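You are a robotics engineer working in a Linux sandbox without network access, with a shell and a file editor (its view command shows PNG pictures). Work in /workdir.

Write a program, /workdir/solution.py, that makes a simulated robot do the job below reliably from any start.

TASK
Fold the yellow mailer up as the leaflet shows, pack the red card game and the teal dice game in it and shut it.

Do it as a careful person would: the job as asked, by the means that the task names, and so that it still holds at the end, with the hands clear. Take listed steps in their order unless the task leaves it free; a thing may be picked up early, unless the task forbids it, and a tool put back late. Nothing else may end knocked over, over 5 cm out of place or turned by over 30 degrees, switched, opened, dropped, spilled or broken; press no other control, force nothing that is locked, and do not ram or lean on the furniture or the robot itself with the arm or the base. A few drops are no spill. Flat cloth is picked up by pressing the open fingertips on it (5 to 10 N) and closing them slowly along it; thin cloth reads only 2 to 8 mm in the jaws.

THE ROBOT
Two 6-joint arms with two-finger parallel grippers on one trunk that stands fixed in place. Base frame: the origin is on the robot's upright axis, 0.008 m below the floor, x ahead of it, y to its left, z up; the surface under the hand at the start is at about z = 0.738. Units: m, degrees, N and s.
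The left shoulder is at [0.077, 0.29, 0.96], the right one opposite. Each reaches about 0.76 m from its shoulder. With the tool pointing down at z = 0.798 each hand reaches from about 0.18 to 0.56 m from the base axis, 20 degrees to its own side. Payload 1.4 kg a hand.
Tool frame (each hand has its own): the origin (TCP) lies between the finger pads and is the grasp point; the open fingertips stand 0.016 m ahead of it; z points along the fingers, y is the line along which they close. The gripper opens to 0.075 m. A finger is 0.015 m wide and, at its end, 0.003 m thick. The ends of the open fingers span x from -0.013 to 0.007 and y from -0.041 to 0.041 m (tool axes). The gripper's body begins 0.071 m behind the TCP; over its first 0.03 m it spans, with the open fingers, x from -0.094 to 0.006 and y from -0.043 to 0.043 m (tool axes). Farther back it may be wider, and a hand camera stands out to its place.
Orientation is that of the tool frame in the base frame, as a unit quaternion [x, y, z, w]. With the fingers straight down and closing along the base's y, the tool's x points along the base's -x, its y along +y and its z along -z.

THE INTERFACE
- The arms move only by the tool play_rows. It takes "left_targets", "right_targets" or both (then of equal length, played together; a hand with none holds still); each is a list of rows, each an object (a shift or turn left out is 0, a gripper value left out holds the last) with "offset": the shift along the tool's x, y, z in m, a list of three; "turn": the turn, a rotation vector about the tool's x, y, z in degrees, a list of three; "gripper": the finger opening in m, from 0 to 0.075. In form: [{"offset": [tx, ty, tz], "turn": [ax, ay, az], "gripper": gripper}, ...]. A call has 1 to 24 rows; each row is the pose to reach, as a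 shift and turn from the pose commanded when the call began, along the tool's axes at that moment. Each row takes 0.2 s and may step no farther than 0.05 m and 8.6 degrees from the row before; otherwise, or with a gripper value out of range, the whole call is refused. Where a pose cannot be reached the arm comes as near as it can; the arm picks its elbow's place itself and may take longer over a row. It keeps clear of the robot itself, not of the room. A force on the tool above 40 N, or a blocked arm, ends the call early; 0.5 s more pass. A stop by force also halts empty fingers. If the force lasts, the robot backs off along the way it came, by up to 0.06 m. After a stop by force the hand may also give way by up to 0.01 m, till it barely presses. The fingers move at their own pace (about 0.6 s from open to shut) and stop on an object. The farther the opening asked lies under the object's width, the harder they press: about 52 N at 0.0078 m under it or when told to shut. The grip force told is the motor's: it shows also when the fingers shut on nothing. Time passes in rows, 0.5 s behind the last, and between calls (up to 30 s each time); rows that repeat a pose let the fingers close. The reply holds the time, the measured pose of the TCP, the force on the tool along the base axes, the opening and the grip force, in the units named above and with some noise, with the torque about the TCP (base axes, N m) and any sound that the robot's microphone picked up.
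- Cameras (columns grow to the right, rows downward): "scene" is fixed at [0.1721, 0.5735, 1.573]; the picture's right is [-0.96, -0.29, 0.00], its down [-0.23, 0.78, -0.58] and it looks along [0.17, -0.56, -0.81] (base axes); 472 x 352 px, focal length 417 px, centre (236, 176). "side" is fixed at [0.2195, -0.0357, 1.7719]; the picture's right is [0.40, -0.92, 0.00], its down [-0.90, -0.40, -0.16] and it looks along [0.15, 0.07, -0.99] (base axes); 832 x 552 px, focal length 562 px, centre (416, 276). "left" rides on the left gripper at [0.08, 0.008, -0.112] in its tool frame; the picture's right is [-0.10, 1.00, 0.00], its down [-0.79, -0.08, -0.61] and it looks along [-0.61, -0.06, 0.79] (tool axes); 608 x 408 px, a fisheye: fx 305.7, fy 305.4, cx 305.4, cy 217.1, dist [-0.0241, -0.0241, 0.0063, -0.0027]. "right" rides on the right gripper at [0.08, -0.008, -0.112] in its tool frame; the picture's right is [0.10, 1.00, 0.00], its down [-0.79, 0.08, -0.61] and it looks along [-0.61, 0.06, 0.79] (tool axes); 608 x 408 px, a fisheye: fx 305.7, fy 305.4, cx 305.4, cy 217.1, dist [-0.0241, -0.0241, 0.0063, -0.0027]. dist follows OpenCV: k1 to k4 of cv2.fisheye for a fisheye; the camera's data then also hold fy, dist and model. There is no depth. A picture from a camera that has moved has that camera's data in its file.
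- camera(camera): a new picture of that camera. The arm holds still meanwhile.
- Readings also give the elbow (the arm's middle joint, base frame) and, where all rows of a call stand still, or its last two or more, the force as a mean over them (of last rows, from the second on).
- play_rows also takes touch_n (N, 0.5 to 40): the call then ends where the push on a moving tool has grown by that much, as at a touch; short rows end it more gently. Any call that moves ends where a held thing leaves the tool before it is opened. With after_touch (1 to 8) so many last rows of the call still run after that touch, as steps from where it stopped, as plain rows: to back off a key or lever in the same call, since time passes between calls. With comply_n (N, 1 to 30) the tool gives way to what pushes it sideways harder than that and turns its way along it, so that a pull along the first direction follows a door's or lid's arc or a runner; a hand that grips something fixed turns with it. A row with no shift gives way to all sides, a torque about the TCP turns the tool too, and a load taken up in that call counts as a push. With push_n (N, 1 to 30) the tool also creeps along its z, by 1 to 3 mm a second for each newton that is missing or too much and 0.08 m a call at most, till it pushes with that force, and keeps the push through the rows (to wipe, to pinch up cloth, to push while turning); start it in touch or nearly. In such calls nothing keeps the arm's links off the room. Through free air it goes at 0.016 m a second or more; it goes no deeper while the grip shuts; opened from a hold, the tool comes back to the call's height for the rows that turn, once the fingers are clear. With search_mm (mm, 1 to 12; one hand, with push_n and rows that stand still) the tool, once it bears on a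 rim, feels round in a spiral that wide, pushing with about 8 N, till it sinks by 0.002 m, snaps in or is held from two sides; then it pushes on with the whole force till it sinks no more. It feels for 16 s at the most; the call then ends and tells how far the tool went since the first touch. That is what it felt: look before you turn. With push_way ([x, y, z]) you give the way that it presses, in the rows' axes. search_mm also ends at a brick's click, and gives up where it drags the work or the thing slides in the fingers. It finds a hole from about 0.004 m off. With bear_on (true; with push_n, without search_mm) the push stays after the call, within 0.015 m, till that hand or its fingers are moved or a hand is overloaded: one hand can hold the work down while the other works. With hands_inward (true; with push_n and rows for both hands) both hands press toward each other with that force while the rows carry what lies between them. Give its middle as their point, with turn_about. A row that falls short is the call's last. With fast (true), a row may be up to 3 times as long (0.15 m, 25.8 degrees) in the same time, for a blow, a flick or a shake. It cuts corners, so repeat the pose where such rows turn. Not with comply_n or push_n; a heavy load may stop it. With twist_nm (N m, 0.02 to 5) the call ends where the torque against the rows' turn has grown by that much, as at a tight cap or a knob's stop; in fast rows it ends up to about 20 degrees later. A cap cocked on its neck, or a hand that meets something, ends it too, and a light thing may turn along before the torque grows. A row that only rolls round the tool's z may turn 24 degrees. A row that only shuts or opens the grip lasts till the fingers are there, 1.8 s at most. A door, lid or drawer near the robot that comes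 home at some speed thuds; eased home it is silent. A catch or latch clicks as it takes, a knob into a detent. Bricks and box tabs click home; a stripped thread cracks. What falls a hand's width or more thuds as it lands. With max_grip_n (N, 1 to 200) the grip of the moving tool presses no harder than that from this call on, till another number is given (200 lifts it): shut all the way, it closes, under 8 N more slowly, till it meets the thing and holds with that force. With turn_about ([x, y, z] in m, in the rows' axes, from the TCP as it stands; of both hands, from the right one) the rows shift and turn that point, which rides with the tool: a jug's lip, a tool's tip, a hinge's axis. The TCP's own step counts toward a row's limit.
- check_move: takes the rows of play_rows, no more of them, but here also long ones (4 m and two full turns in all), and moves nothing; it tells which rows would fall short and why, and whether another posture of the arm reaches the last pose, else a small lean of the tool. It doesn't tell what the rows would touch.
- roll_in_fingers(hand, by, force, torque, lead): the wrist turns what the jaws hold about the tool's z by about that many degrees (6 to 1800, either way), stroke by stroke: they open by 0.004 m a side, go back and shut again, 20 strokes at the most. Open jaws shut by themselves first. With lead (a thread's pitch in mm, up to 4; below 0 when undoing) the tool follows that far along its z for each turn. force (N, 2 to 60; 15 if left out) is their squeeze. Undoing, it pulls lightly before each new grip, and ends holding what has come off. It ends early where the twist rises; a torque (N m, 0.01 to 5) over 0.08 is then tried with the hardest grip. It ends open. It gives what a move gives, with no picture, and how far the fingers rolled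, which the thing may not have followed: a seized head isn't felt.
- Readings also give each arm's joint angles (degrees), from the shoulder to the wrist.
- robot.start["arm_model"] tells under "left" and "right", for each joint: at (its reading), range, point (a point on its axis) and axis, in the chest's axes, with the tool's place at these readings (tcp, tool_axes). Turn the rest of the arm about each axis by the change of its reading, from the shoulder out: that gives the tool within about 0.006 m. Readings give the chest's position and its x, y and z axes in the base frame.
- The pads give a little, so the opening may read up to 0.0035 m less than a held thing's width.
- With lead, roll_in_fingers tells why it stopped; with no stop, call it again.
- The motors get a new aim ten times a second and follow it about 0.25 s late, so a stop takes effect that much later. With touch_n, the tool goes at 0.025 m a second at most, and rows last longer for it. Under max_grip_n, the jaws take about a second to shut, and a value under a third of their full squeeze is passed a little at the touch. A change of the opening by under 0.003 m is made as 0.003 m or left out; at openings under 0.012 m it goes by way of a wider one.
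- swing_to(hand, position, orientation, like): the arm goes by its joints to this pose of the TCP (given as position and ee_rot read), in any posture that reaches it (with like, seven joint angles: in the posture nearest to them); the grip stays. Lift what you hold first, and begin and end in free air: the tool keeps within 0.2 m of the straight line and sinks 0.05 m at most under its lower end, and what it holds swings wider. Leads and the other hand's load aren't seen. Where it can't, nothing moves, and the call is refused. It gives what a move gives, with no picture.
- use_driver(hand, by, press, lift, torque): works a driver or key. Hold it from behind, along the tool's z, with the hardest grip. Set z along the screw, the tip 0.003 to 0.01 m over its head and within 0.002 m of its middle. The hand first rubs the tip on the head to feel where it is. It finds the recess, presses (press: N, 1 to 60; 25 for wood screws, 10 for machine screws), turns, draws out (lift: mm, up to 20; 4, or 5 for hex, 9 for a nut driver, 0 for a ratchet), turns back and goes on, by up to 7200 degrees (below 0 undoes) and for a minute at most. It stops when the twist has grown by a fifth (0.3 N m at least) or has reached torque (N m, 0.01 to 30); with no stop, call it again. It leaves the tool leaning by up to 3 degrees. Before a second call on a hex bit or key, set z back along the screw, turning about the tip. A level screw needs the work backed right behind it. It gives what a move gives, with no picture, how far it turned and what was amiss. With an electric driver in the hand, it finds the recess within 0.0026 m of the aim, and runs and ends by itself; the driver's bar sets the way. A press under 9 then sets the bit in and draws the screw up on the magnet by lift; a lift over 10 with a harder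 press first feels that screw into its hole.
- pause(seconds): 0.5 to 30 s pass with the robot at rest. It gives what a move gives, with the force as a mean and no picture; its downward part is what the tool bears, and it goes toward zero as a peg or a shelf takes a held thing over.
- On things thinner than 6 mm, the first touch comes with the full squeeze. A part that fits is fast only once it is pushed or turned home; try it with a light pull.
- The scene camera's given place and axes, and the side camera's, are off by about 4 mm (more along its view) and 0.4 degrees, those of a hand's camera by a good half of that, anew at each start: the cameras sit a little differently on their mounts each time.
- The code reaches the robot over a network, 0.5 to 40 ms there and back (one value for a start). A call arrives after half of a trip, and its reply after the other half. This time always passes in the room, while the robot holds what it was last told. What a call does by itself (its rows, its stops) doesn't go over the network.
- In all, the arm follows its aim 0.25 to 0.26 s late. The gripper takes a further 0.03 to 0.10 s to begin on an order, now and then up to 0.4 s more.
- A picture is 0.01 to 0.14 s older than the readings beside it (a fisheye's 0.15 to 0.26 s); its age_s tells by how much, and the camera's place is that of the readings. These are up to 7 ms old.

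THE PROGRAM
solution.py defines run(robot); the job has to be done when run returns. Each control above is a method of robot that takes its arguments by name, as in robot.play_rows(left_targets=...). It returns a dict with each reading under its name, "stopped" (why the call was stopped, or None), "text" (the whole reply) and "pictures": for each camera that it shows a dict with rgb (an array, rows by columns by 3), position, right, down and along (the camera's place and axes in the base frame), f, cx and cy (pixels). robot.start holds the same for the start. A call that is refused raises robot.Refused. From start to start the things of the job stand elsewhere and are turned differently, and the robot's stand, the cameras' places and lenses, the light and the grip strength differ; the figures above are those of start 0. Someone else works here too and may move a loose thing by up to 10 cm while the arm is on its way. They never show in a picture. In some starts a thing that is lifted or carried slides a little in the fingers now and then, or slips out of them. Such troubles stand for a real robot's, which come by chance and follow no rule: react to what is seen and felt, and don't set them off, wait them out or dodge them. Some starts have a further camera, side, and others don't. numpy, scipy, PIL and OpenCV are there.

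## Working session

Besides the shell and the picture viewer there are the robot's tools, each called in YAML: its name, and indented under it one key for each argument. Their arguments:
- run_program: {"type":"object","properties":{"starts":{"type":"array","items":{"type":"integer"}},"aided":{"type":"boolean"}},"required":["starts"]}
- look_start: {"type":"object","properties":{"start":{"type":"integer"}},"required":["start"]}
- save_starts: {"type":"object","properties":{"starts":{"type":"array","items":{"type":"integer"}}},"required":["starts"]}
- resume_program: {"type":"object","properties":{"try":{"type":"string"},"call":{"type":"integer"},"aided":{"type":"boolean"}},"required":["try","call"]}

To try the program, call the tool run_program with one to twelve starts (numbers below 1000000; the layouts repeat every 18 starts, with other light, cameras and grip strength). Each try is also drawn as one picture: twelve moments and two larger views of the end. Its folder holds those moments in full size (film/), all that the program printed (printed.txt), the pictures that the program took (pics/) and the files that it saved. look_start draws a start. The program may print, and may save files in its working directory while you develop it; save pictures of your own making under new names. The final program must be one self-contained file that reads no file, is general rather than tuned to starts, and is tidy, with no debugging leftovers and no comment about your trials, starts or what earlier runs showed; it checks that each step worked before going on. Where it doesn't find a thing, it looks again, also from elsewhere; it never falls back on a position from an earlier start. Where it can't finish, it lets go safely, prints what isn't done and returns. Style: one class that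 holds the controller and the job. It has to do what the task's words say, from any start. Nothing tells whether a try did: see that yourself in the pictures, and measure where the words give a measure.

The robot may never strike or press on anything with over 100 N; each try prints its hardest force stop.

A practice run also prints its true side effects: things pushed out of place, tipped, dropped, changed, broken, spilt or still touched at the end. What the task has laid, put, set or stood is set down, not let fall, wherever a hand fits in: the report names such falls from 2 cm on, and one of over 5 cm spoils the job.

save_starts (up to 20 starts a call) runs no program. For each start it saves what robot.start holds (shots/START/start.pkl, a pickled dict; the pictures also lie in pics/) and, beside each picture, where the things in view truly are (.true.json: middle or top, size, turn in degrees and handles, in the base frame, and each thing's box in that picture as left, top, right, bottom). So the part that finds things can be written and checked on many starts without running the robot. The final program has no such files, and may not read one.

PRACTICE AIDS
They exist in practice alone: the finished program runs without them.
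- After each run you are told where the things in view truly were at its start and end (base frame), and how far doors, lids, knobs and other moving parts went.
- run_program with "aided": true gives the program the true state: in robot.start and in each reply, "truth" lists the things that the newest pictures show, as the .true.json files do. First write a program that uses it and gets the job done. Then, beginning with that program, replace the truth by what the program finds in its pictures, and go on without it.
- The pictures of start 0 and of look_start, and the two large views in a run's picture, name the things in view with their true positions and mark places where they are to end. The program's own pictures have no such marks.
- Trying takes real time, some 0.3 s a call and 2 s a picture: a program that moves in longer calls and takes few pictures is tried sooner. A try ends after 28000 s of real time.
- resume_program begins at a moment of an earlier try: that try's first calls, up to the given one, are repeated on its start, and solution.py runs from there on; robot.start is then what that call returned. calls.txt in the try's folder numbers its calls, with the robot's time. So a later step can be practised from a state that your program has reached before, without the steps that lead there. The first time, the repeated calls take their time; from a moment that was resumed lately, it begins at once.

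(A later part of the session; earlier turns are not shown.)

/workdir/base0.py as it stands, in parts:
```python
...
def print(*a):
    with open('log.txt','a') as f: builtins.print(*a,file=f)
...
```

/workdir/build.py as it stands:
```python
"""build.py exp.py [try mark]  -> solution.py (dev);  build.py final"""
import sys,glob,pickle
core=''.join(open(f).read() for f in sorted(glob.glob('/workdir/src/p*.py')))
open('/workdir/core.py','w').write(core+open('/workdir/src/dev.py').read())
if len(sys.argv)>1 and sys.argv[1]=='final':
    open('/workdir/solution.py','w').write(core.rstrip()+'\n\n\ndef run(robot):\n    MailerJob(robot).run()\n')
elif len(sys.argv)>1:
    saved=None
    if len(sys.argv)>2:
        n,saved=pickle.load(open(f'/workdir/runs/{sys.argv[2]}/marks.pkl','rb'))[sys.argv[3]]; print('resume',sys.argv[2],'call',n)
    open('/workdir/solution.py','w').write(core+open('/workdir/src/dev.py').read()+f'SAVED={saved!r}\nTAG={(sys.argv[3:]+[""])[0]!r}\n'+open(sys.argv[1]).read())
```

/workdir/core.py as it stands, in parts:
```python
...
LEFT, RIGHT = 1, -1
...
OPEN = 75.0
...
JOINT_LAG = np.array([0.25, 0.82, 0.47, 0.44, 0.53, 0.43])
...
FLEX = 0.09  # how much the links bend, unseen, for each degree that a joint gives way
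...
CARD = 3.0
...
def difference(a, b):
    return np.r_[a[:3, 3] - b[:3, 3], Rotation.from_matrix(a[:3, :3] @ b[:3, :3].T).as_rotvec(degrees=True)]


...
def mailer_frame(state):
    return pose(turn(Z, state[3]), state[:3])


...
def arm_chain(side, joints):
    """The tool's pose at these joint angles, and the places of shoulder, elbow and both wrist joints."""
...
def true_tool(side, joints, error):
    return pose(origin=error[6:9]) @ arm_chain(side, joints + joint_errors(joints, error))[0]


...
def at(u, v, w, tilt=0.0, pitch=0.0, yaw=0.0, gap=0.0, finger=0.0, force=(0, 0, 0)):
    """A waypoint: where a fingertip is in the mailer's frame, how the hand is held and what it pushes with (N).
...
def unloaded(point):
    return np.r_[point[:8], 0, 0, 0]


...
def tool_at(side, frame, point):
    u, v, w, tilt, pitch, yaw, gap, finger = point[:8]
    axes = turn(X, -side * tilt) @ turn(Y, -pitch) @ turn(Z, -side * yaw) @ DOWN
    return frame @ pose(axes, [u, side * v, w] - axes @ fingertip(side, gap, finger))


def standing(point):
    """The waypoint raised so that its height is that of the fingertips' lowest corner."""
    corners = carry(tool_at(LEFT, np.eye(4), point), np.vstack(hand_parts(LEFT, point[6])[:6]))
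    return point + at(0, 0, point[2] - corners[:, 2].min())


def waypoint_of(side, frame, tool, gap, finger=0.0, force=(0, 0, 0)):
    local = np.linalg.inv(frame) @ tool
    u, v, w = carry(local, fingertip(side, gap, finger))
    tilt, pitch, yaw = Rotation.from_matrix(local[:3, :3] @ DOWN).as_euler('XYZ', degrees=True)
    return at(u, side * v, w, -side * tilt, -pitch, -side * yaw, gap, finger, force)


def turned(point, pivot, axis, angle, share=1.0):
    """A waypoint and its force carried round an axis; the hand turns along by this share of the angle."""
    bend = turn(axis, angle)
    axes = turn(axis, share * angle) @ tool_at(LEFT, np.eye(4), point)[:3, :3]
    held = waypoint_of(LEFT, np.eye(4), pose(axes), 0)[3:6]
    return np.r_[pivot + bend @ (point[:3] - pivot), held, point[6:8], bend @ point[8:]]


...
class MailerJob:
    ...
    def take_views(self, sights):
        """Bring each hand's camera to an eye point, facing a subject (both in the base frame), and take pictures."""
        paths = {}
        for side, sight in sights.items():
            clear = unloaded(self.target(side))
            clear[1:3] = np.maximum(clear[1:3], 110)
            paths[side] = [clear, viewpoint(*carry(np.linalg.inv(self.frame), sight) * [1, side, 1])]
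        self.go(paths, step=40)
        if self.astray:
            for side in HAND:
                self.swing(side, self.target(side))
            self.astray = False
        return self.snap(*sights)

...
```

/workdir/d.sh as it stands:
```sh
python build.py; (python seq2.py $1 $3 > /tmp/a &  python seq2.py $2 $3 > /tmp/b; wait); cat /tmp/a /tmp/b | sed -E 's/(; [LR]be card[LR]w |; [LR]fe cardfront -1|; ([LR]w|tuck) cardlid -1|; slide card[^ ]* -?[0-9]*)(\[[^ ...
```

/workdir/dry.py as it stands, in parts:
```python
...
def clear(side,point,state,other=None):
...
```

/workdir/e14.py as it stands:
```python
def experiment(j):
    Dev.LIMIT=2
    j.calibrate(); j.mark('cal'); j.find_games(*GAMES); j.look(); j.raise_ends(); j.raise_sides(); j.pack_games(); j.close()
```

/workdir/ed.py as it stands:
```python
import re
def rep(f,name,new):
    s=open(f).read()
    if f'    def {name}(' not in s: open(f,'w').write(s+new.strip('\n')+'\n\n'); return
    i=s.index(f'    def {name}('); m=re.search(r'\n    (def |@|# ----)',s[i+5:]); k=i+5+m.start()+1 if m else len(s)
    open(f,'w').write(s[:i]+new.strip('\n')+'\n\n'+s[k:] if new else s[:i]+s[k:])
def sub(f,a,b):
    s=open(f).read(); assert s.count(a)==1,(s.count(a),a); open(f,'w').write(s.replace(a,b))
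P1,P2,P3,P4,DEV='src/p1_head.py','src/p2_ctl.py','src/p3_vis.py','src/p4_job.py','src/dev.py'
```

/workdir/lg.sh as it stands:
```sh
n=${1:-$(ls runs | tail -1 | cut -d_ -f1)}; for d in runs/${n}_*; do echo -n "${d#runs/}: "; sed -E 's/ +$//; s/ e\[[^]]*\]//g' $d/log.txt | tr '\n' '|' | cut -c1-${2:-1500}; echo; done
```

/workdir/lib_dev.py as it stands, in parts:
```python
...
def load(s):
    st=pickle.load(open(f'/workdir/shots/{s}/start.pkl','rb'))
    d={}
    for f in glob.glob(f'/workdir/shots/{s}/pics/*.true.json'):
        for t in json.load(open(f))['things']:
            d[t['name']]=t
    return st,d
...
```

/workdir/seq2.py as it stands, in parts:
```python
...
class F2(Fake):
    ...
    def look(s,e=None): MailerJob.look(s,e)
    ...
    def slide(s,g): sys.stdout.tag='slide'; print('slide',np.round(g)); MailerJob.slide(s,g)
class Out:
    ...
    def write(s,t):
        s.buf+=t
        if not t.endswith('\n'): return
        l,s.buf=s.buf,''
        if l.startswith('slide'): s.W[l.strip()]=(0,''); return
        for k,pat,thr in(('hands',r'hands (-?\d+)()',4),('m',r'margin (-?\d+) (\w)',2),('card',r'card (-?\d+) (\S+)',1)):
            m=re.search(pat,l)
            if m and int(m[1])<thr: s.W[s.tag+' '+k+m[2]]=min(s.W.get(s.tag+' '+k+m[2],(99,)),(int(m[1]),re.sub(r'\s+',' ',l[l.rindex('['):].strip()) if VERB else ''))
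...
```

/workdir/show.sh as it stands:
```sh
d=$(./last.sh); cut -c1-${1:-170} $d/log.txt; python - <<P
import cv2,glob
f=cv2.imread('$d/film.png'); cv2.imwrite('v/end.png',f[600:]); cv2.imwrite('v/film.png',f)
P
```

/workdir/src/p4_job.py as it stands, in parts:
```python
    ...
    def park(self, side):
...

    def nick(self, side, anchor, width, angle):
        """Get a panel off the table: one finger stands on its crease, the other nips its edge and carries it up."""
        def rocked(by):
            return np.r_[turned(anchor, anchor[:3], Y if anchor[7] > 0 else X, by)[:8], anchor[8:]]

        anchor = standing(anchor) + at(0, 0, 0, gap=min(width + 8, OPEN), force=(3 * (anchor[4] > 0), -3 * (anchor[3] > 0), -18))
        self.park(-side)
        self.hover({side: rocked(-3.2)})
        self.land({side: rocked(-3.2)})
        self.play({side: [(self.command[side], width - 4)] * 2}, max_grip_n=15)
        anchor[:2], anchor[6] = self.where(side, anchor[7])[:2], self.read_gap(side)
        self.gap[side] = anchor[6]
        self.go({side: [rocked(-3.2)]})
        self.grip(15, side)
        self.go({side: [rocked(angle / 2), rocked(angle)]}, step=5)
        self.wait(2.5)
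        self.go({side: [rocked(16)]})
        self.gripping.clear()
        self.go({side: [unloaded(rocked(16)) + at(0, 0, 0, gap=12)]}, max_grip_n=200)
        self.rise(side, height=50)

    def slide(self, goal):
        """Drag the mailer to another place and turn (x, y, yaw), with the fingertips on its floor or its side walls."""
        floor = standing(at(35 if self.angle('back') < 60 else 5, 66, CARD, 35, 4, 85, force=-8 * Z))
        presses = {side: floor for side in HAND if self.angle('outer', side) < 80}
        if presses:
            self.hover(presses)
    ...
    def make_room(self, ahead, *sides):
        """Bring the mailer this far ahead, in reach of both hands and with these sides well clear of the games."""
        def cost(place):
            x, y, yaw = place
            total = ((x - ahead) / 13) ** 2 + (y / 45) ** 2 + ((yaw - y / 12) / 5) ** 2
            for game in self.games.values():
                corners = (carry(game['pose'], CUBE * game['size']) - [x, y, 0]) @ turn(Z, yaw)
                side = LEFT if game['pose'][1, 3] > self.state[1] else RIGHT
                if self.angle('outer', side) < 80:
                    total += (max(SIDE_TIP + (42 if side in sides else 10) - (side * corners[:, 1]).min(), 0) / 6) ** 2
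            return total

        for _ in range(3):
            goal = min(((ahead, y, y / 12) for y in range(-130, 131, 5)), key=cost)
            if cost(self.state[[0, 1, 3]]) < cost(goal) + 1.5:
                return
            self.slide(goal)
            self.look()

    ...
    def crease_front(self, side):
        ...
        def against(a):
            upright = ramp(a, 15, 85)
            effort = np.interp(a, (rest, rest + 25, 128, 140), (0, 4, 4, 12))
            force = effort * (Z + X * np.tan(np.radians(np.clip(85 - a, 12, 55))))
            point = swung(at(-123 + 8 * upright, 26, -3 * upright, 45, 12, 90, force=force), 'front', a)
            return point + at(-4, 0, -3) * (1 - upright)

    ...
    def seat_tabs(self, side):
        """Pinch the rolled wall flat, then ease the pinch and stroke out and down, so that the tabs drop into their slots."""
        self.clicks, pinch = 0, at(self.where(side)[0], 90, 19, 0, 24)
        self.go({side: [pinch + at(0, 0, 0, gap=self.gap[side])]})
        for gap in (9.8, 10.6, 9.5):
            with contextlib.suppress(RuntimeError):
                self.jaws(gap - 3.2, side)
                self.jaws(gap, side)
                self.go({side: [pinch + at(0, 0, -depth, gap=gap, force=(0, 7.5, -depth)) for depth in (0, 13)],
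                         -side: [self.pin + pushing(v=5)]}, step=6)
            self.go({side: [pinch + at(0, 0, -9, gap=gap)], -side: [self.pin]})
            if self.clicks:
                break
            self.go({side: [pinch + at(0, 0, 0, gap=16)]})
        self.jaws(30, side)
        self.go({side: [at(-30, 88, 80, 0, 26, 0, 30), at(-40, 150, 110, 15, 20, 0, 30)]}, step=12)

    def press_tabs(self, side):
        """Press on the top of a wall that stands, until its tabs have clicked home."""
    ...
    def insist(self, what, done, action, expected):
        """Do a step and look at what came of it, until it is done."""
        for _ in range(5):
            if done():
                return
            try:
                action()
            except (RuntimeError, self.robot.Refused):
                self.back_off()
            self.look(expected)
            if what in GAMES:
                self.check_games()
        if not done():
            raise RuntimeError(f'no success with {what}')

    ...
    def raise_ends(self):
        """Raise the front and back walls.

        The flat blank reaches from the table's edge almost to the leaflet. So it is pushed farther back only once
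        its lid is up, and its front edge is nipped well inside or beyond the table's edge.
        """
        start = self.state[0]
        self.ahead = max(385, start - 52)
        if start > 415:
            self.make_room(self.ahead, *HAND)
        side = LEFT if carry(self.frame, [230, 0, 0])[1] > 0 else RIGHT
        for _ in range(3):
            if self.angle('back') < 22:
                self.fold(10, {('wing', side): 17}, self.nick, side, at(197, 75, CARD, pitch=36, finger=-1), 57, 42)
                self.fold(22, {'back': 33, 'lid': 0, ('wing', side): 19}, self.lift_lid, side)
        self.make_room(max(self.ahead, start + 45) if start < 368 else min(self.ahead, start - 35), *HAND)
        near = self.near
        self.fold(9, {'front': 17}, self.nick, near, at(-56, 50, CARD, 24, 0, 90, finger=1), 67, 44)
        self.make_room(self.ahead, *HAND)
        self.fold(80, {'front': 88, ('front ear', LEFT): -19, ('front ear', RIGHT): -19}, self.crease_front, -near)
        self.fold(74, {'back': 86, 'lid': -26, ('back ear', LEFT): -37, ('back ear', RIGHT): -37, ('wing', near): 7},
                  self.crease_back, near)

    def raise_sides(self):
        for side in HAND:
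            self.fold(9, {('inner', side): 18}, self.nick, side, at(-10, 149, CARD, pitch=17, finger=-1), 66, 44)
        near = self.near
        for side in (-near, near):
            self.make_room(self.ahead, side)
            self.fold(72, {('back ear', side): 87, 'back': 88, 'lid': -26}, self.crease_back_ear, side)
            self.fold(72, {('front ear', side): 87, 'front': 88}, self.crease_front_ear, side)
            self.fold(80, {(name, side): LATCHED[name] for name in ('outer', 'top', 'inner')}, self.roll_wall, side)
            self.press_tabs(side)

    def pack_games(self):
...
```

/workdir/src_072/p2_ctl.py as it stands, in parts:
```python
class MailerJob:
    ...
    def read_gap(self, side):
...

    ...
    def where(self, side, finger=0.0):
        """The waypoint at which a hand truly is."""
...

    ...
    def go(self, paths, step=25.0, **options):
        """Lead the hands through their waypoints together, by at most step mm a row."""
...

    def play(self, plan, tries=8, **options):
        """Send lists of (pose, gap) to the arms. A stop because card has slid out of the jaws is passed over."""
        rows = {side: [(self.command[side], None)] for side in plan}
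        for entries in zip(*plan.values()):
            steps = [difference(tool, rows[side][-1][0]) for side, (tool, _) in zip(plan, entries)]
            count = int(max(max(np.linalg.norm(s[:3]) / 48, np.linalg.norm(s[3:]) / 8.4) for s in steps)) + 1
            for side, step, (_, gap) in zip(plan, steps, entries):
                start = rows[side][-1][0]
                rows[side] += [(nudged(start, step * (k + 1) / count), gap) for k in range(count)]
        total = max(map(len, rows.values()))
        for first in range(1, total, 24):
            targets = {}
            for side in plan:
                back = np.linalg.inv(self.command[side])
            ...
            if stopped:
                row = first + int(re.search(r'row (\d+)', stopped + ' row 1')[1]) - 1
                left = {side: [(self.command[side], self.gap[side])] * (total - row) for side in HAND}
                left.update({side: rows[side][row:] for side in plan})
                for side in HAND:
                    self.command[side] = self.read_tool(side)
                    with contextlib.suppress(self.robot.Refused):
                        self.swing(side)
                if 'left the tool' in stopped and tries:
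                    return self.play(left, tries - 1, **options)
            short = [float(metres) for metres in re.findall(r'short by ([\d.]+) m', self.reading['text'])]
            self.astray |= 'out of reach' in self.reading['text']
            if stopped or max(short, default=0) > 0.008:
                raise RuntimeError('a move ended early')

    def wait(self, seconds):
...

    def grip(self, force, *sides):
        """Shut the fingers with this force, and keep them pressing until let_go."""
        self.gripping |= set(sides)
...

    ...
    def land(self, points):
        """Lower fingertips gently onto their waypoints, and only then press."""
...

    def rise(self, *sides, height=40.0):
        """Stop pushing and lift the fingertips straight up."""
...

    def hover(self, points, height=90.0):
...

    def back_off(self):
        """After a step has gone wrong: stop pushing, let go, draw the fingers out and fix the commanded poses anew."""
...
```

View /workdir/runs/073_start1/film.png

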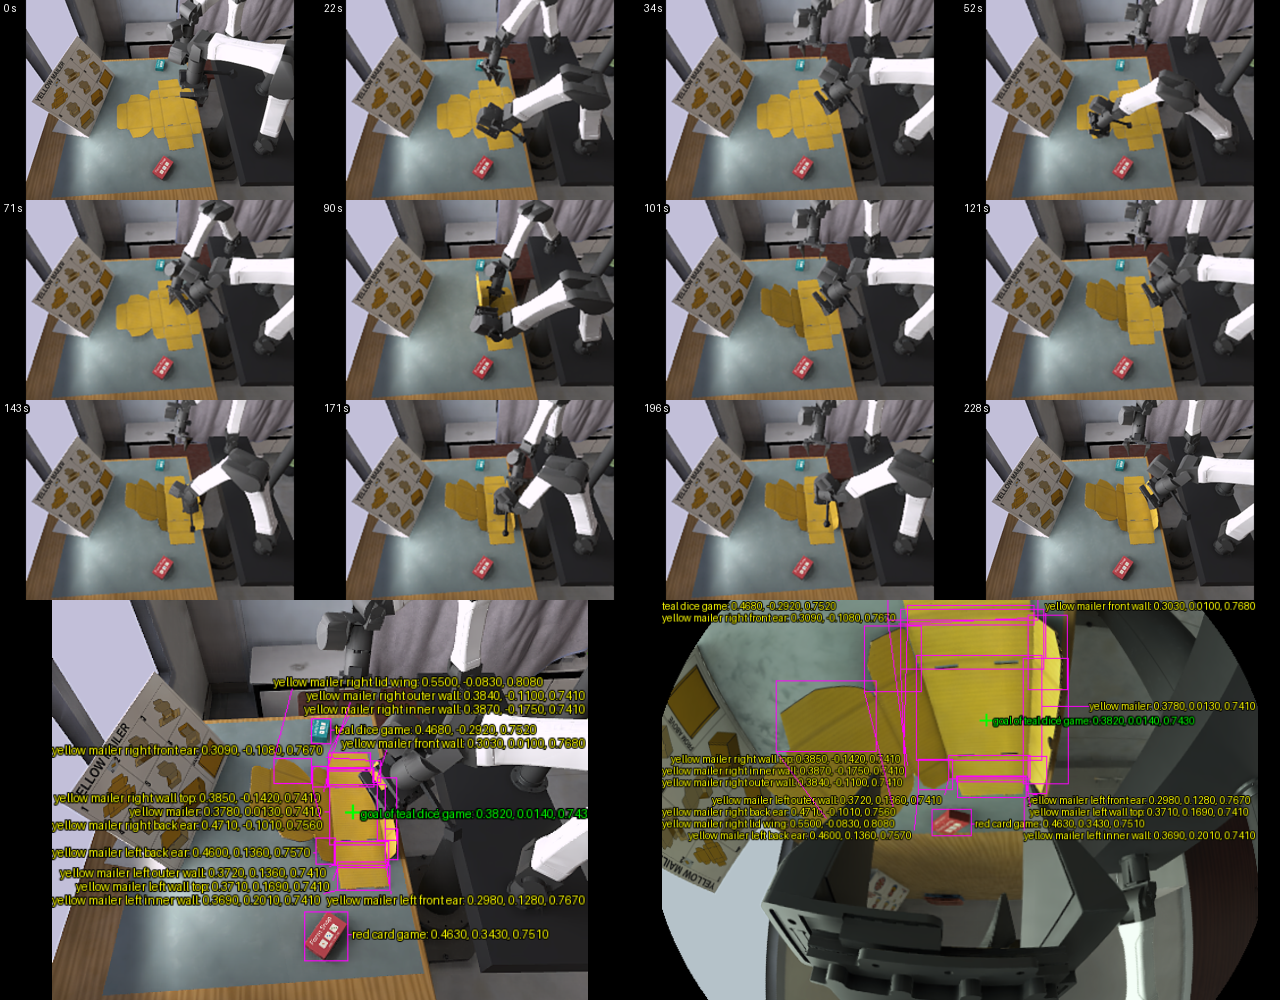

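```bash
cd /workdir && python tr.py 062_start0 128 146 | cut -c1-90; diff <(awk '/def crease_front\(/,/def crease_back_ear/' src_062/p4_job.py) <(awk '/def crease_front\(/,/def crease_back_ear/' src/p4_job.py); diff <(awk '/def crease_front\(/,/def crease_back_ear/' src_059/p4_job.py) <(awk '/def crease_front\(/,/def crease_back_ear/' src/p4_job.py); ./lg.sh 062 700
```

```text
front88 [379.4  17.7 736.2   1.2]
128 l 26 32 8 42 20 90 e 1 2 0 F 0 0 -20 g0 M=372 17 740 1 0
129 r -140 27 89 45 12 90 e 1 1 -1 F 0 0 0 g0
130 r -126 24 8 45 12 90 e 0 -2 0 F 0 0 0 g0
131 r -120 25 19 45 13 90 e 3 -1 1 F 3 0 1 g0 front=23 Rt=0
132 r -115 25 29 45 12 90 e 1 -1 1 F 6 0 0 g0 front=35
133 r -109 25 37 45 11 90 e -2 -1 0 F 5 0 0 g0 front=44
134 r -104 25 41 45 11 89 e -4 -1 -1 F 4 0 0 g0 front=50
135 r -98 25 46 45 11 90 e -3 -1 1 F 4 0 0 g0 front=58
136 r -87 25 52 46 12 90 e 0 -1 3 F 4 0 0 g0 front=70
137 r -71 25 55 46 13 91 e 5 -1 3 F 4 0 0 g0 front=85
138 r -63 24 53 45 11 90 e -3 -2 1 F 3 0 -1 g0 front=94
139 r -56 24 51 46 11 90 e -3 -2 0 F 3 0 -2 g0 front=103
140 r -48 24 49 46 11 90 e -2 -2 0 F 3 0 -3 g0 front=113
141 r -44 24 47 45 11 89 e -6 -2 1 F 3 0 -3 g0 front=119
142 r -38 24 42 45 11 89 e -3 -2 -1 F 4 0 -5 g0 front=129
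143 r -32 28 36 44 11 89 e -3 2 -3 F 6 0 -11 g0 front=140 Rfe=-10 Lfe=-10
144 r -33 27 33 45 11 89 e -7 1 -3 F 6 0 -12 g0 front=143 Rfe=-18 Lfe=-18
145 r -32 27 32 45 10 89 e -6 1 -4 F 6 0 -12 g0 Rfe=-22 Lfe=-22
5c5
<             effort = np.interp(a, (rest, rest + 25, 128, 140), (0, 4, 4, 9))
---
>             effort = np.interp(a, (rest, rest + 25, 128, 140), (0, 4, 4, 12))
10c10,11
<         rest = max(self.state[FOLD['front']], 11)
---
>         rest = max(self.angle('front'), 11)
>         self.hold(-side, at(25, 30, CARD, 42, 20, 90))
13c14
<         self.bend(side, against, rest, 142, 78, 10)
---
>         self.bend(side, against, rest, 143, 78, 10, dwell=5)
14a16
>         self.rise(-side)
062_start0: fit 1.2 14 [278. -1.9 736.2 0.8] 1|38 at[278 -1 1]d[0 1 0]|55 Lw=16|79 back=35|92 at[371 15 0]d[-14 -5 -1]|105 at[380 19 1]d[-5 -1 -1]|124 front=11|153 front=86 Lfe=-19/-10! Rfe=-11|186 back=82 Lbe=-27 Rbe=-28 Lfe=-19/-10!|203 Li=15 Lfe=-19/-10!|220 Ri=25/18! Lfe=-19/-10!|259 Rbe=84 Lfe=-19/-10! Ri=25/18!|288 Rfe=86 Lfe=-19/-10! Ri=25/18!|  STOP 314 row 4 (right hand): the held thing left the tool; the comma [-0.2, 0.1, 0.7] [0.7, 0.6, 1.0]|  STOP 319 row 2 (right hand): the held thing left the tool; the comma [0.4, 0.7, -0.4] [-1.0, 0.2, -0.8]|  STOP 324 row 4 (right hand): the held thing left the tool; the comma [-0.4, -0.1, -0.4] [0.2, 0.6, 0.2]|clicks 0|341 Ro=52 Rt=49/34! Ri=61/75! ag0.

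062_start12: fit 1.0 13 [462.9 -150.6 722.8 -8. ] 4|54 at[463 -151 -8]d[0 0 0]|67 at[422 -91 -4]d[11 -16 2]|81 at[414 -80 -5]d[3 -5 1]|99 Rw=9|116 Rw=24|139 back=34 Rw=31|153 at[414 -79 -6]d[3 -4 0]|171 front=16|201 front=67 Lfe=0 Rfe=-1|227 front=87|262 back=86|279 Li=16|296 Ri=23/18!|339 Lbe=88 Ri=23/18!|368 Lfe=86|  STOP 398 row 4 (left hand): the force on the tool passed its limit a [1.4, -0.6, 0.6] [-0.1, -0.7, -0.2]|  FAIL Lo90 398 a move ended early ['roll_wall', 'seat_tabs', 'go', 'go', 'play', 'play']|410 Lo=90 Lt=82/75! Li=98/104! at[391 -48 -7]d[-28 30 0]|  KEY 419 heard click, click|428 at[416 -6 -2]d[4 -6 -2]|462 Rbe=87|486 Rfe=87|  STOP 516 row 2 (right hand): the held thing left the tool; 
```

```bash
cd /workdir && python tr.py 073_start10 112 123 1 | cut -c1-100;  python tr.py 073_start1 93 107 1 | cut -c1-100; python tr.py 073_start3 114 126 1 | cut -c1-100; python tr.py 073_start4 78 83; grep -n "^8[0-4] " runs/073_start4/calls.txt | cut -c1-300
```

```text
front17 [375.5 -17.3 733.8  -5.7]
112 r -56 51 91 24 3 91 e 0 1 1 F 0 0 0 g75 M=389 -16 732 -5 0
113 r -56 49 41 24 3 91 e 0 -1 1 F 0 0 0 g75
114 r -57 50 12 24 3 91 e -1 0 -1 F 0 0 0 g75
115 r -63 45 8 25 1 90 e -6 -5 2 F 0 -3 -18 g74
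116 r -68 46 7 25 1 91 e -6 -4 2 F 0 -3 -18 g64 M=386 -16 732 -6 0
117 r -69 46 9 24 2 91 e 0 1 3 F 0 -3 -18 g62
118 r -80 46 8 24 2 91 e -6 0 3 F 0 -3 -18 g50
119 r -76 48 9 30 -37 71 e 10 2 -14 F 0 -3 -18 g13
121 r -83 43 10 25 -12 84 e 15 -2 -4 F 0 -3 -18 g0 M=383 -15 732 -6 0
122 r -68 37 11 26 -15 83 e 0 -8 6 F 0 0 0 g75 M=387 -13 732 -6 0
123 r -72 42 56 26 -15 83 e -3 -3 0 F 0 0 0 g75
front17 [373.8  18.3 740.5   1.8]
93 l -57 51 87 24 3 91 e -1 1 -3 F 0 0 0 g75 M=374 15 741 2 0
94 l -56 50 37 24 3 91 e 0 0 -3 F 0 0 0 g75
95 l -58 50 11 24 3 91 e -2 0 -2 F 0 0 0 g75
96 l -56 51 12 24 3 92 e 0 1 0 F 0 0 0 g75
97 l -56 50 8 24 3 92 e 0 0 3 F 0 -3 -18 g75
98 l -57 50 8 24 4 92 e 3 0 3 F 0 -3 -18 g67
99 l -55 50 8 23 4 91 e 2 1 3 F 0 -3 -18 g67
100 l -56 50 8 23 4 92 e 1 0 3 F 0 -3 -18 g67
101 l -63 50 9 31 -39 69 e 4 0 -6 F 0 -3 -18 g38 front=18 M=378 15 741 2 0
103 l -63 45 9 26 -9 85 e 26 -5 -5 F 0 -3 -18 g0 front=15 M=376 13 741 2 0
104 l -60 45 10 26 -16 83 e 0 -4 4 F 0 0 0 g74
105 l -59 43 60 27 -15 83 e 1 -6 4 F 0 0 0 g74
106 l -23 149 208 22 16 57 e 0 1 3 F 0 0 0 g74 Rw=0
106 r 41 169 205 26 5 79 e -1 0 -1 F 0 0 0 g75
front17' [377.    6.5 732.6  -8. ]
114 r -55 52 91 24 3 91 e 1 2 1 F 0 0 0 g75 M=377 7 733 -8 0
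115 r -55 50 43 24 3 91 e 1 0 2 F 0 0 0 g75 Lbe=0
116 r -56 51 13 24 3 91 e 0 1 1 F 0 0 0 g75
117 r -57 49 8 25 2 91 e -1 -1 3 F 0 -3 -18 g74
118 r -64 50 7 24 2 91 e -3 0 2 F 0 -3 -18 g65 M=374 8 733 -8 0
119 r -63 48 9 25 2 91 e 1 -2 4 F 0 -3 -18 g64
120 r -70 48 9 25 2 91 e -3 -2 3 F 0 -3 -18 g58
121 r -70 51 9 31 -40 69 e -3 2 0 F 0 -3 -18 g55 front=46
123 r -71 49 9 25 -15 83 e -2 -1 2 F 0 -3 -18 g55 front=19
124 r -71 49 8 25 -16 82 e -6 0 3 F 0 0 0 g75
125 r -67 48 56 26 -15 83 e -2 -1 0 F 0 0 0 g75
126 l -50 143 207 20 19 49 e 1 -1 -1 F 0 0 0 g75 lid=0
126 r 69 156 204 25 1 88 e -2 0 0 F 0 0 0 g75
room77 [318.2  61.9 729.2  -4.1]
78 l 35 66 90 35 4 85 e 0 0 0 F 0 0 0 g0 M=310 70 732 -3 0
78 r 33 67 88 35 4 85 e -2 1 -2 F 0 0 0 g0
79 l 33 66 41 35 4 85 e -2 0 0 F 0 0 0 g0 Rfe=0
79 r 33 66 41 35 4 85 e -2 0 0 F 0 0 0 g0
80 l 33 66 12 35 4 85 e -2 0 -1 F 0 0 0 g0 Lfe=0
80 r 33 66 13 35 4 85 e -2 0 -1 F 0 0 0 g0
81 l 34 67 9 35 4 85 e -1 1 2 F 0 0 -8 g0
81 r 35 65 9 35 4 85 e 0 -1 3 F 0 0 -8 g0
80:80 108.1 s play_rows
81:81 109.5 s play_rows
82:82 111.1 s play_rows
83:83 111.9 s swing_to
84:84 112.6 s swing_to
```

```bash
cd /workdir; cat dry.py | head -80
```

```text
"""dry run of motion code: reach and clearance of every row"""
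from core import *
from scipy.spatial import cKDTree
def cloud(part,n=4):
    t=np.linspace(0,1,n)[:,None,None,None]; return np.unique(np.round((part[:,None]*t+part[None]*(1-t)).reshape(-1,3),1),axis=0)
_C={}
def clouds(side,gap):
    k=(side,round(gap/5))
    if k not in _C:
        P=hand_parts(side,k[1]*5); st=np.linspace([-15,side*4,-105],[70,side*7,-118],8)
        f=np.vstack([cloud(p,5) for p in P[:6]])
        _C[k]=dict(tip=f[f[:,2]>=-8],fin=f[f[:,2]<-8],body=np.vstack([cloud(P[6],7),cloud(P[7],5)]),cam=np.vstack([cloud(P[8],3),st]))
    return _C[k]
g=np.stack(np.meshgrid(np.arange(-126,304,3.),np.arange(-219,220,3.),[1.5],indexing='ij'),-1).reshape(-1,3)
lab=CHART[(g[:,0]*2+640).astype(int),(g[:,1]*2+640).astype(int)]; FLAT=np.vstack([g[lab>=0],RIM_PLACE]); LAB=np.r_[lab[lab>=0],RIM_PANEL]
def card(state):
    P=panel_poses(state)[0]; return np.einsum('nij,nj->ni',P[LAB,:3,:3],FLAT)+P[LAB,:3,3]
def mk(x=360,y=0,yaw=0,z=732,**a):
    s=np.r_[x,y,z,yaw,np.zeros(16)]
    for n in NAMES[1:]:
        k=short(n)
        s[FOLD[n]]=a.get(k,a.get(k[1:],0) if not isinstance(n,str) else 0)
    return s
def armpts(side,q):
    p=arm_chain(side,q)[1]; r=unit(np.cross(np.cross(p[3]-p[2],Z) if 0 else turn(Z,-side*q[0])@Y,p[2]-p[3]))
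    return np.vstack([np.linspace(p[1],p[2],8),np.linspace(p[2],p[3],3),np.linspace(p[3],p[3]+80*r,3)])
def jmargin(side,T):
    q=arm_joints(side,T); m=np.minimum(q-JOINT_RANGE[0]-[0,0,14,0,0,0],JOINT_RANGE[1]-q); miss=np.linalg.norm(arm_chain(side,q)[0][:3,3]-T[:3,3])
    if miss>.1: m[2]=-miss
    A=armpts(side,q); d=np.linalg.norm(np.c_[np.maximum(A[:,0]-165,0),np.maximum(A[:,2]-870,0)],axis=1).min()-38
    c=clouds(side,0); A=carry(T,np.vstack([c['body'],c['cam']])); d=min(d,np.maximum(A[:,0]-165,A[:,2]-870).min())
    return np.r_[m,d],q
def clear(side,point,state,other=None):
    F=mailer_frame(state); T=tool_at(side,F,point); tree=cKDTree(card(state)); o=''
    C={k:carry(T,v) for k,v in clouds(side,point[6]).items()}
    for k,v in C.items():
        d,i=tree.query(v); a=d.argmin(); o+=f' {k}:{d[a]-1.5:.0f}{short(NAMES[LAB[i[a]]])}'
    m,q=jmargin(side,T); A=armpts(side,q); d,i=tree.query(A); o+=f' arm:{d.min()-38:.0f}'
    o+=f" low:{min(C[k][:,2].min() for k in('fin','body','cam'))-state[2]:.0f}/{A[:,2].min()-38-state[2]:.0f}"
    if other is not None:
        T2=tool_at(-side,F,other); t2=cKDTree(carry(T2,np.vstack(list(clouds(-side,other[6]).values())))); B=armpts(-side,arm_joints(-side,T2)); al=np.vstack(list(C.values()))
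        o+=f" other:{min(t2.query(al)[0].min(),t2.query(A)[0].min()-38,cKDTree(B).query(al)[0].min()-38,cKDTree(B).query(A)[0].min()-76):.0f}"
    print(np.round(point[:7]).astype(int),o,'q',np.round(q).astype(int))
def reach(name,path,xs=(280,320,360,400,440),ys=(-60,0,60),z=730):
    o=f'{name:10s}'
    for x in xs:
        o+=f' |{x}:'
        for y in ys:
            m=np.min([jmargin(1,tool_at(1,mailer_frame(mk(x,y,0,z)),p))[0] for p in path],0); o+=f" {m.min():3.0f}{'absepyrC'[1:][m.argmin()]}"
    print(o)
```

```bash
cd /workdir && cat > nk.py <<'E'
"""nk.py runglob: summary of each nick"""
from core import *
import sys,glob
for d_ in sorted(sum((glob.glob(f'runs/{g}_*') for g in sys.argv[1:]),[])):
    M=pickle.load(open(d_+'/marks.pkl','rb')); T=pickle.load(open(d_+'/trace.pkl','rb'))
    for k in M:
        if not re.match(r"([LR]w17|front17|[LR]i18)",k): continue
        d=pickle.loads(zlib.decompress(base64.b64decode(M[k][1]))); F=mailer_frame(d['state']); o=[]; fr=k[0]=='f'; A=0
        for t in T:
            if t['tag']==k and t['force'][2]<-10:
                h=t['h']; give=t['rows'][-1]-t['q']-t['head']*JOINT_LAG
                a=true_tool(h,t['q']-FLEX*give,d['error'][h]); b=true_tool(h,t['aim'],d['error'][h])
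                dev=(F[:3,:3].T@difference(a,b)[3:])*[h,1,h]; w=waypoint_of(h,F,a,t['gap'],1 if fr else -1)
                name='front' if fr else ('wing' if k[1]=='w' else 'inner',h); A=t['truth'].get(name,np.nan)
                o.append('%.1f/%.0f/g%.0f'%(dev[1 if fr else 0],w[0 if fr else 1],t['gap'])+('=%.0f'%A if A>3 else ''))
        print(d_[5:],k,*o)
E
python nk.py 073 062
```

```text
062_start0 Lw17 1.3/76/g66 1.1/81/g55 0.8/80/g55 0.9/81/g54 1.1/83/g46=46 1.3/86/g45=20
062_start0 front17 0.6/-55/g74 0.9/-61/g65 0.7/-59/g65 0.6/-61/g64 -0.3/-66/g42=16 -4.8/-66/g0=13
062_start0 Li18 1.2/149/g72 1.5/157/g64 1.1/158/g63 1.2/159/g62 -0.6/157/g58=43 1.4/165/g52=20
062_start0 Ri18 1.1/150/g74 1.3/157/g64 1.0/159/g63 1.0/165/g56 0.8/165/g53=47 1.6/167/g53=21
062_start12 Rw17 1.0/75/g66 0.9/80/g56 0.7/79/g56 0.7/80/g56 0.9/83/g32=13 -0.6/88/g0=12
062_start12 Rw17' 1.0/75/g64=10 0.7/79/g55=10 0.8/78/g55=10 0.6/79/g54=10 1.7/82/g45=57 1.3/85/g45=31
062_start12 front17 0.1/-57/g75 -1.0/-57/g65 -0.7/-57/g65 -0.2/-57/g65 0.3/-62/g55=46 0.4/-63/g55=18
062_start12 Li18 1.2/149/g74 1.2/156/g64 1.0/156/g64 1.0/159/g61 0.7/157/g57=46 1.2/165/g52=21
062_start12 Ri18 1.1/149/g74 1.3/157/g64 1.0/158/g63 0.9/165/g55 0.8/164/g52=47 1.0/167/g52=20
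073_start1 Lw17 1.0/76/g64 0.9/80/g55 0.8/80/g55 0.7/80/g54 0.8/82/g45=45 0.9/86/g45=20
073_start1 front17 -0.6/-56/g75 -1.3/-57/g67 -0.7/-55/g67 -0.8/-56/g67 -1.0/-63/g38=18 -5.5/-63/g0=15
073_start10 Rw17 0.4/73/g65 0.2/78/g55 0.0/77/g55 0.2/78/g54 0.4/80/g45=46 0.9/84/g45=20
073_start10 front17 1.9/-63/g74 1.8/-68/g64 1.0/-69/g62 1.1/-80/g50 -2.7/-76/g13 -2.9/-83/g0
073_start10 front17' 1.7/-61/g74
073_start10 front17''
073_start3 Rw17 1.1/75/g66 1.1/79/g58 1.0/79/g58 0.9/79/g57 1.6/85/g46=45 1.9/88/g45=20
073_start3 front17 -0.3/-53/g75
073_start3 front17' 1.0/-57/g74 1.1/-64/g65 0.6/-63/g64 0.7/-70/g58 0.1/-70/g55=46 0.9/-71/g55=19
073_start4 Lw17 1.4/76/g66 1.1/82/g55 1.0/81/g55 0.8/85/g51 1.6/84/g46=46 1.0/88/g45=19
```

```bash
cd /workdir && python - <<'E'
from core import *
T=pickle.load(open('runs/073_start4/trace.pkl','rb'))
M=pickle.load(open('runs/073_start4/marks.pkl','rb')); d=pickle.loads(zlib.decompress(base64.b64decode(M['room77'][1])))
for t in T[-4:]:
    h=t['h']; print(t['n'],h,t['q'],len(t['rows']),t['force'],t['ft']); 
    if t['n']>81: print(np.array([arm_chain(h,r)[0][:3,3] for r in t['rows']])[[0,2,5,-1]], t['rows'][[0,5,-1]])
print({k:v['pose'][:3,3] for k,v in d['games'].items()})
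E
cat runs/073_start4/printed.txt | tail -5; ls runs/073_start4 runs/073_start4/film; cat sh.sh
```

```text
81 1 [ 18.   30.8 127.9  12.   58.8 -63. ] 4 [ 0.  0. -8.] [-4.5, 0.9, 14.1]
81 -1 [ 40.5  33.1 124.6  -7.3  67.2 -27.2] 4 [ 0.  0. -8.] [0.2, -1.1, 12.5]
84 1 [ 17.7  31.9 125.3  13.8  58.2 -60.5] 11 [ 3.4 -0.7 -8. ] [0.2, 0.2, -0.3]
[[376.6 155.9 740.1]
 [377.4 157.6 731.3]
 [392.1 156.2 730. ]
 [416.5 153.8 727.5]] [[ 17.5  32.  126.8   6.8  62.3 -64.3]
 [ 16.9  36.4 121.4   8.5  63.2 -59.4]
 [ 16.3  39.7 115.8   9.4  64.1 -55.4]]
84 -1 [ 38.   34.9 119.8  -1.1  62.1 -29.7] 11 [ 3.5  0.6 -8. ] [-1.9, -1.0, 2.8]
[[344.5 -27.5 740.9]
 [350.8 -32.9 729.3]
 [374.9 -34.2 728.3]
 [415.  -36.8 726.1]] [[ 39.2  34.7 124.4  -7.3  71.9 -28.5]
 [ 34.6  41.1 114.4   1.5  67.3 -37. ]
 [ 30.8  46.7 102.9  10.3  64.2 -45.1]]
{'red': array([356.4, 423.2, 740.2]), 'teal': array([ 405.4, -235.1,  741.2])}
runs/073_start4:
calls.txt
film
film.png
log.txt
marks.pkl
pics
printed.txt
shots.pkl
solution.py
trace.pkl

runs/073_start4/film:
00_0s.png
01_15s.png
02_22s.png
03_34s.png
04_46s.png
05_53s.png
06_66s.png
07_72s.png
08_84s.png
09_96s.png
10_102s.png
11_113s.png
./show.sh 260 | sed -E 's/ e\[[^]]*\]//g; s/ [LR](o|fe|be)=(89|90)//g; s/ [LR]t=8[12]//g; s/ [LR]i=98//g; s/ (front|back)=(88|89|90|91)//g' | cut -c1-${1:-200}
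```

View /workdir/runs/073_start4/film/11_113s.png

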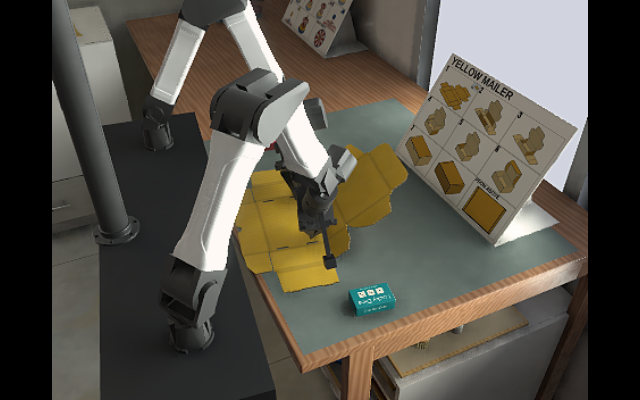

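```bash
cd /workdir && python - <<'E'
from ed import *
sub(P2,'''"""Send lists of (pose, gap) to the arms. A stop because card has slid out of the jaws is passed over."""
        rows =''','''"""Send lists of (pose, gap) to the arms. After a stop by a jolt or by card leaving the jaws, go on slowly."""
        rows =''')
sub(P2,"def play(self, plan, tries=8, **options):","def play(self, plan, stops=0, **options):")
sub(P2,"np.linalg.norm(s[:3]) / 48, np.linalg.norm(s[3:]) / 8.4) for s in steps)) + 1","np.linalg.norm(s[:3]) / longest, np.linalg.norm(s[3:]) / 8.4) for s in steps)) + 1")
sub(P2,"        rows = {side: [(self.command[side], None)] for side in plan}\n","        rows, longest = {side: [(self.command[side], None)] for side in plan}, 14 if stops else 48\n")
sub(P2,"""                if 'left the tool' in stopped and tries:
                    return self.play(left, tries - 1, **options)
""","""                if stops < 6:
                    return self.play(left, stops + (1 if 'left the tool' in stopped else 3), **options)
""")
rep(P4,'nick','''
    def nick(self, side, anchor, width, angle):
        """Get a panel off the table: one finger stands on its crease, the other nips its edge and carries it up."""
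        def rocked(by):
            return np.r_[turned(anchor, anchor[:3], axis, by)[:8], anchor[8:]]

        axis, lean = Y if anchor[7] > 0 else X, -3.4
        anchor = standing(anchor) + at(0, 0, 0, gap=min(width + 8, OPEN), force=(3, -3 * (anchor[3] > 0), -18))
        self.park(-side)
        self.hover({side: rocked(lean)})
        self.land({side: rocked(lean)})
        propped = difference(*(tool_at(LEFT, np.eye(4), point) for point in (self.where(side), rocked(lean))))[3:] @ axis
        lean += np.clip(propped - 0.8, 0, 2)
        self.go({side: [rocked(lean)]})
        self.play({side: [(self.command[side], width - 4)] * 2}, max_grip_n=15)
        anchor[:2], anchor[6] = self.where(side, anchor[7])[:2], self.read_gap(side)
        self.gap[side] = anchor[6]
        self.go({side: [rocked(lean)]})
        self.grip(15, side)
        self.go({side: [rocked(angle / 2), rocked(angle)]}, step=5)
        self.wait(2.5)
        self.go({side: [rocked(16)]})
        self.gripping.clear()
        self.go({side: [unloaded(rocked(16)) + at(0, 0, 0, gap=12)]}, max_grip_n=200)
        self.rise(side, height=50)
''')
sub(P4,"-123 + 8 * upright, 26,","-123 + 8 * upright, 30,")
sub(P4,"at(25, 30, CARD, 42, 20, 90)","at(27, 39, CARD, 42, 20, 90)")
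sub(P4,"""            self.slide(goal)
""","""            self.attempt(self.slide, goal)
""")
sub(P4,"""            try:
                action()
            except (RuntimeError, self.robot.Refused):
                self.back_off()
            self.look(expected)""","""            self.attempt(action)
            self.look(expected)""")
sub(P4,"            self.press_tabs(side)\n","            self.attempt(self.press_tabs, side)\n")
sub(P4,"max(self.ahead, start + 45) if start < 368 else min(self.ahead, start - 35)","max(392, start + 45) if start < 415 else min(self.ahead, start - 32)")
open(P2,'a').write('''    def attempt(self, action, *arguments):
        try:
            action(*arguments)
        except (RuntimeError, self.robot.Refused):
            self.back_off()

''')
sub(P3,"""        self.go(paths, step=40)
        if self.astray:""","""        with contextlib.suppress(RuntimeError):
            self.go(paths, step=40)
        if self.astray:""")
E
tail -20 src/p2_ctl.py | head -16; cat seq2.py | head -60
```

```text
    def hover(self, points, height=90.0):
        self.go({side: [np.r_[point[:2], height, unloaded(point)[3:]]] for side, point in points.items()})

    def back_off(self):
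        """After a step has gone wrong: stop pushing, let go, draw the fingers out and fix the commanded poses anew."""
        for side in sorted(HAND, key=lambda one: -self.force[one][2]):
            here = self.where(side)
            out = withdrawn(here, 70 * (here[2] < 230), min(here[6] + 20 * (side in self.gripping or 1 < here[6] < 15), OPEN))
            for move in (lambda: self.go({side: [here]}), lambda: self.jaws(out[6], side),
                         lambda: self.go({side: [out]}, step=12), lambda: self.swing(side, self.target(side))):
                with contextlib.suppress(RuntimeError, self.robot.Refused):
                    move()

    def attempt(self, action, *arguments):
        try:
from fake import *
import json
class F2(Fake):
    def snap(s,*h): return [None]*len(h)
    def measure(s,views,exp):
        st=s.state.copy()
        for k,a in exp.items(): st[FOLD[k]]=a
        return st,1
    def sight_game(s,v,c): return s.G[c]
    def grip(s,f,*h):
        if f==14: s.gap[h[0]]=51
        elif f>20: s.gap[h[0]]=2.2
    def check_games(s): p=s.packed|{s.what}; MailerJob.check_games(s); s.packed=p
    def insist(s,what,*a): s.what=what; sys.stdout.tag=short(what); MailerJob.insist(s,what,*a)
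    def look(s,e=None): MailerJob.look(s,e)
    def back_off(s): raise
    def slide(s,g): sys.stdout.tag='slide'; print('slide',np.round(g)); MailerJob.slide(s,g)
class Out:
    tag=''; buf=''; W={}
    def flush(s): pass
    def write(s,t):
        s.buf+=t
        if not t.endswith('\n'): return
        l,s.buf=s.buf,''
        if l.startswith('slide'): s.W[l.strip()]=(0,''); return
        for k,pat,thr in(('hands',r'hands (-?\d+)()',4),('m',r'margin (-?\d+) (\w)',2),('card',r'card (-?\d+) (\S+)',1)):
            m=re.search(pat,l)
            if m and int(m[1])<thr: s.W[s.tag+' '+k+m[2]]=min(s.W.get(s.tag+' '+k+m[2],(99,)),(int(m[1]),re.sub(r'\s+',' ',l[l.rindex('['):].strip()) if VERB else ''))
VERB='-v' in sys.argv
for i in [int(a) for a in sys.argv[1:] if a!='-v'] or range(18):
    T={t['name']:t for c in('scene','side','left','right') for t in json.load(open(f'shots/{i}/pics/000_{c}.true.json'))['things']}
    m=T['yellow mailer']; j=F2(R()); j.state=mk(*1000*np.array(m['centre'][:2]),(m['yaw']+180)%180-90,1000*m['foot_top_z'][0])
    j.G={c:dict(pose=pose(turn(Z,t['yaw']),1000*np.array(t['centre'])),size=np.array(GAMES[c]),misfit=1) for c in GAMES for n,t in T.items() if n.startswith(c)}
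    for h in HAND: j.aim[h]=joints_for(h,tool_at(h,pose(origin=[0,0,732]),at(450,140,80,30,0,-20)),j.error[h]); j.command[h]=j.read_tool(h)
    sys.stdout=o=Out(); o.W={}
    try: j.find_games(*GAMES); j.look(); j.raise_ends(); j.raise_sides(); j.pack_games(); j.close()
    finally: sys.stdout=sys.__stdout__
    print(i,np.round(np.array(m['centre'][:2])*1000),'; '.join(f'{k} {v[0] or ""}{v[1]}' for k,v in o.W.items()),flush=True)
```

```bash
cd /workdir && time ./d.sh "1 10" "3 5"; python build.py e14.py
```

```text
1 [399.  39.] slide [444.  10.   1.] ; front mX -3; slide [385.  10.   1.] ; back mX -3; red mX -19; red cardtuck ; red hands -3; teal mX -19; teal cardtuck ; teal hands 3; Lw hands -35
10 [248. -92.] back mC -2; slide [392. -15.  -1.] ; back mX -3; red mX -18; red cardtuck ; teal mX -18; teal cardtuck 
3 [369. -66.] slide [414.  -5.  -0.] ; slide [385.  -5.  -0.] ; red mX -18; red cardtuck ; teal mX -18; teal cardtuck 
5 [422. -61.] slide [385. -20.  -2.] ; red mX -17; red cardtuck ; teal cardtuck -1; teal mX -17
real	0m29.511s
user	0m57.938s
sys	0m0.194s
```

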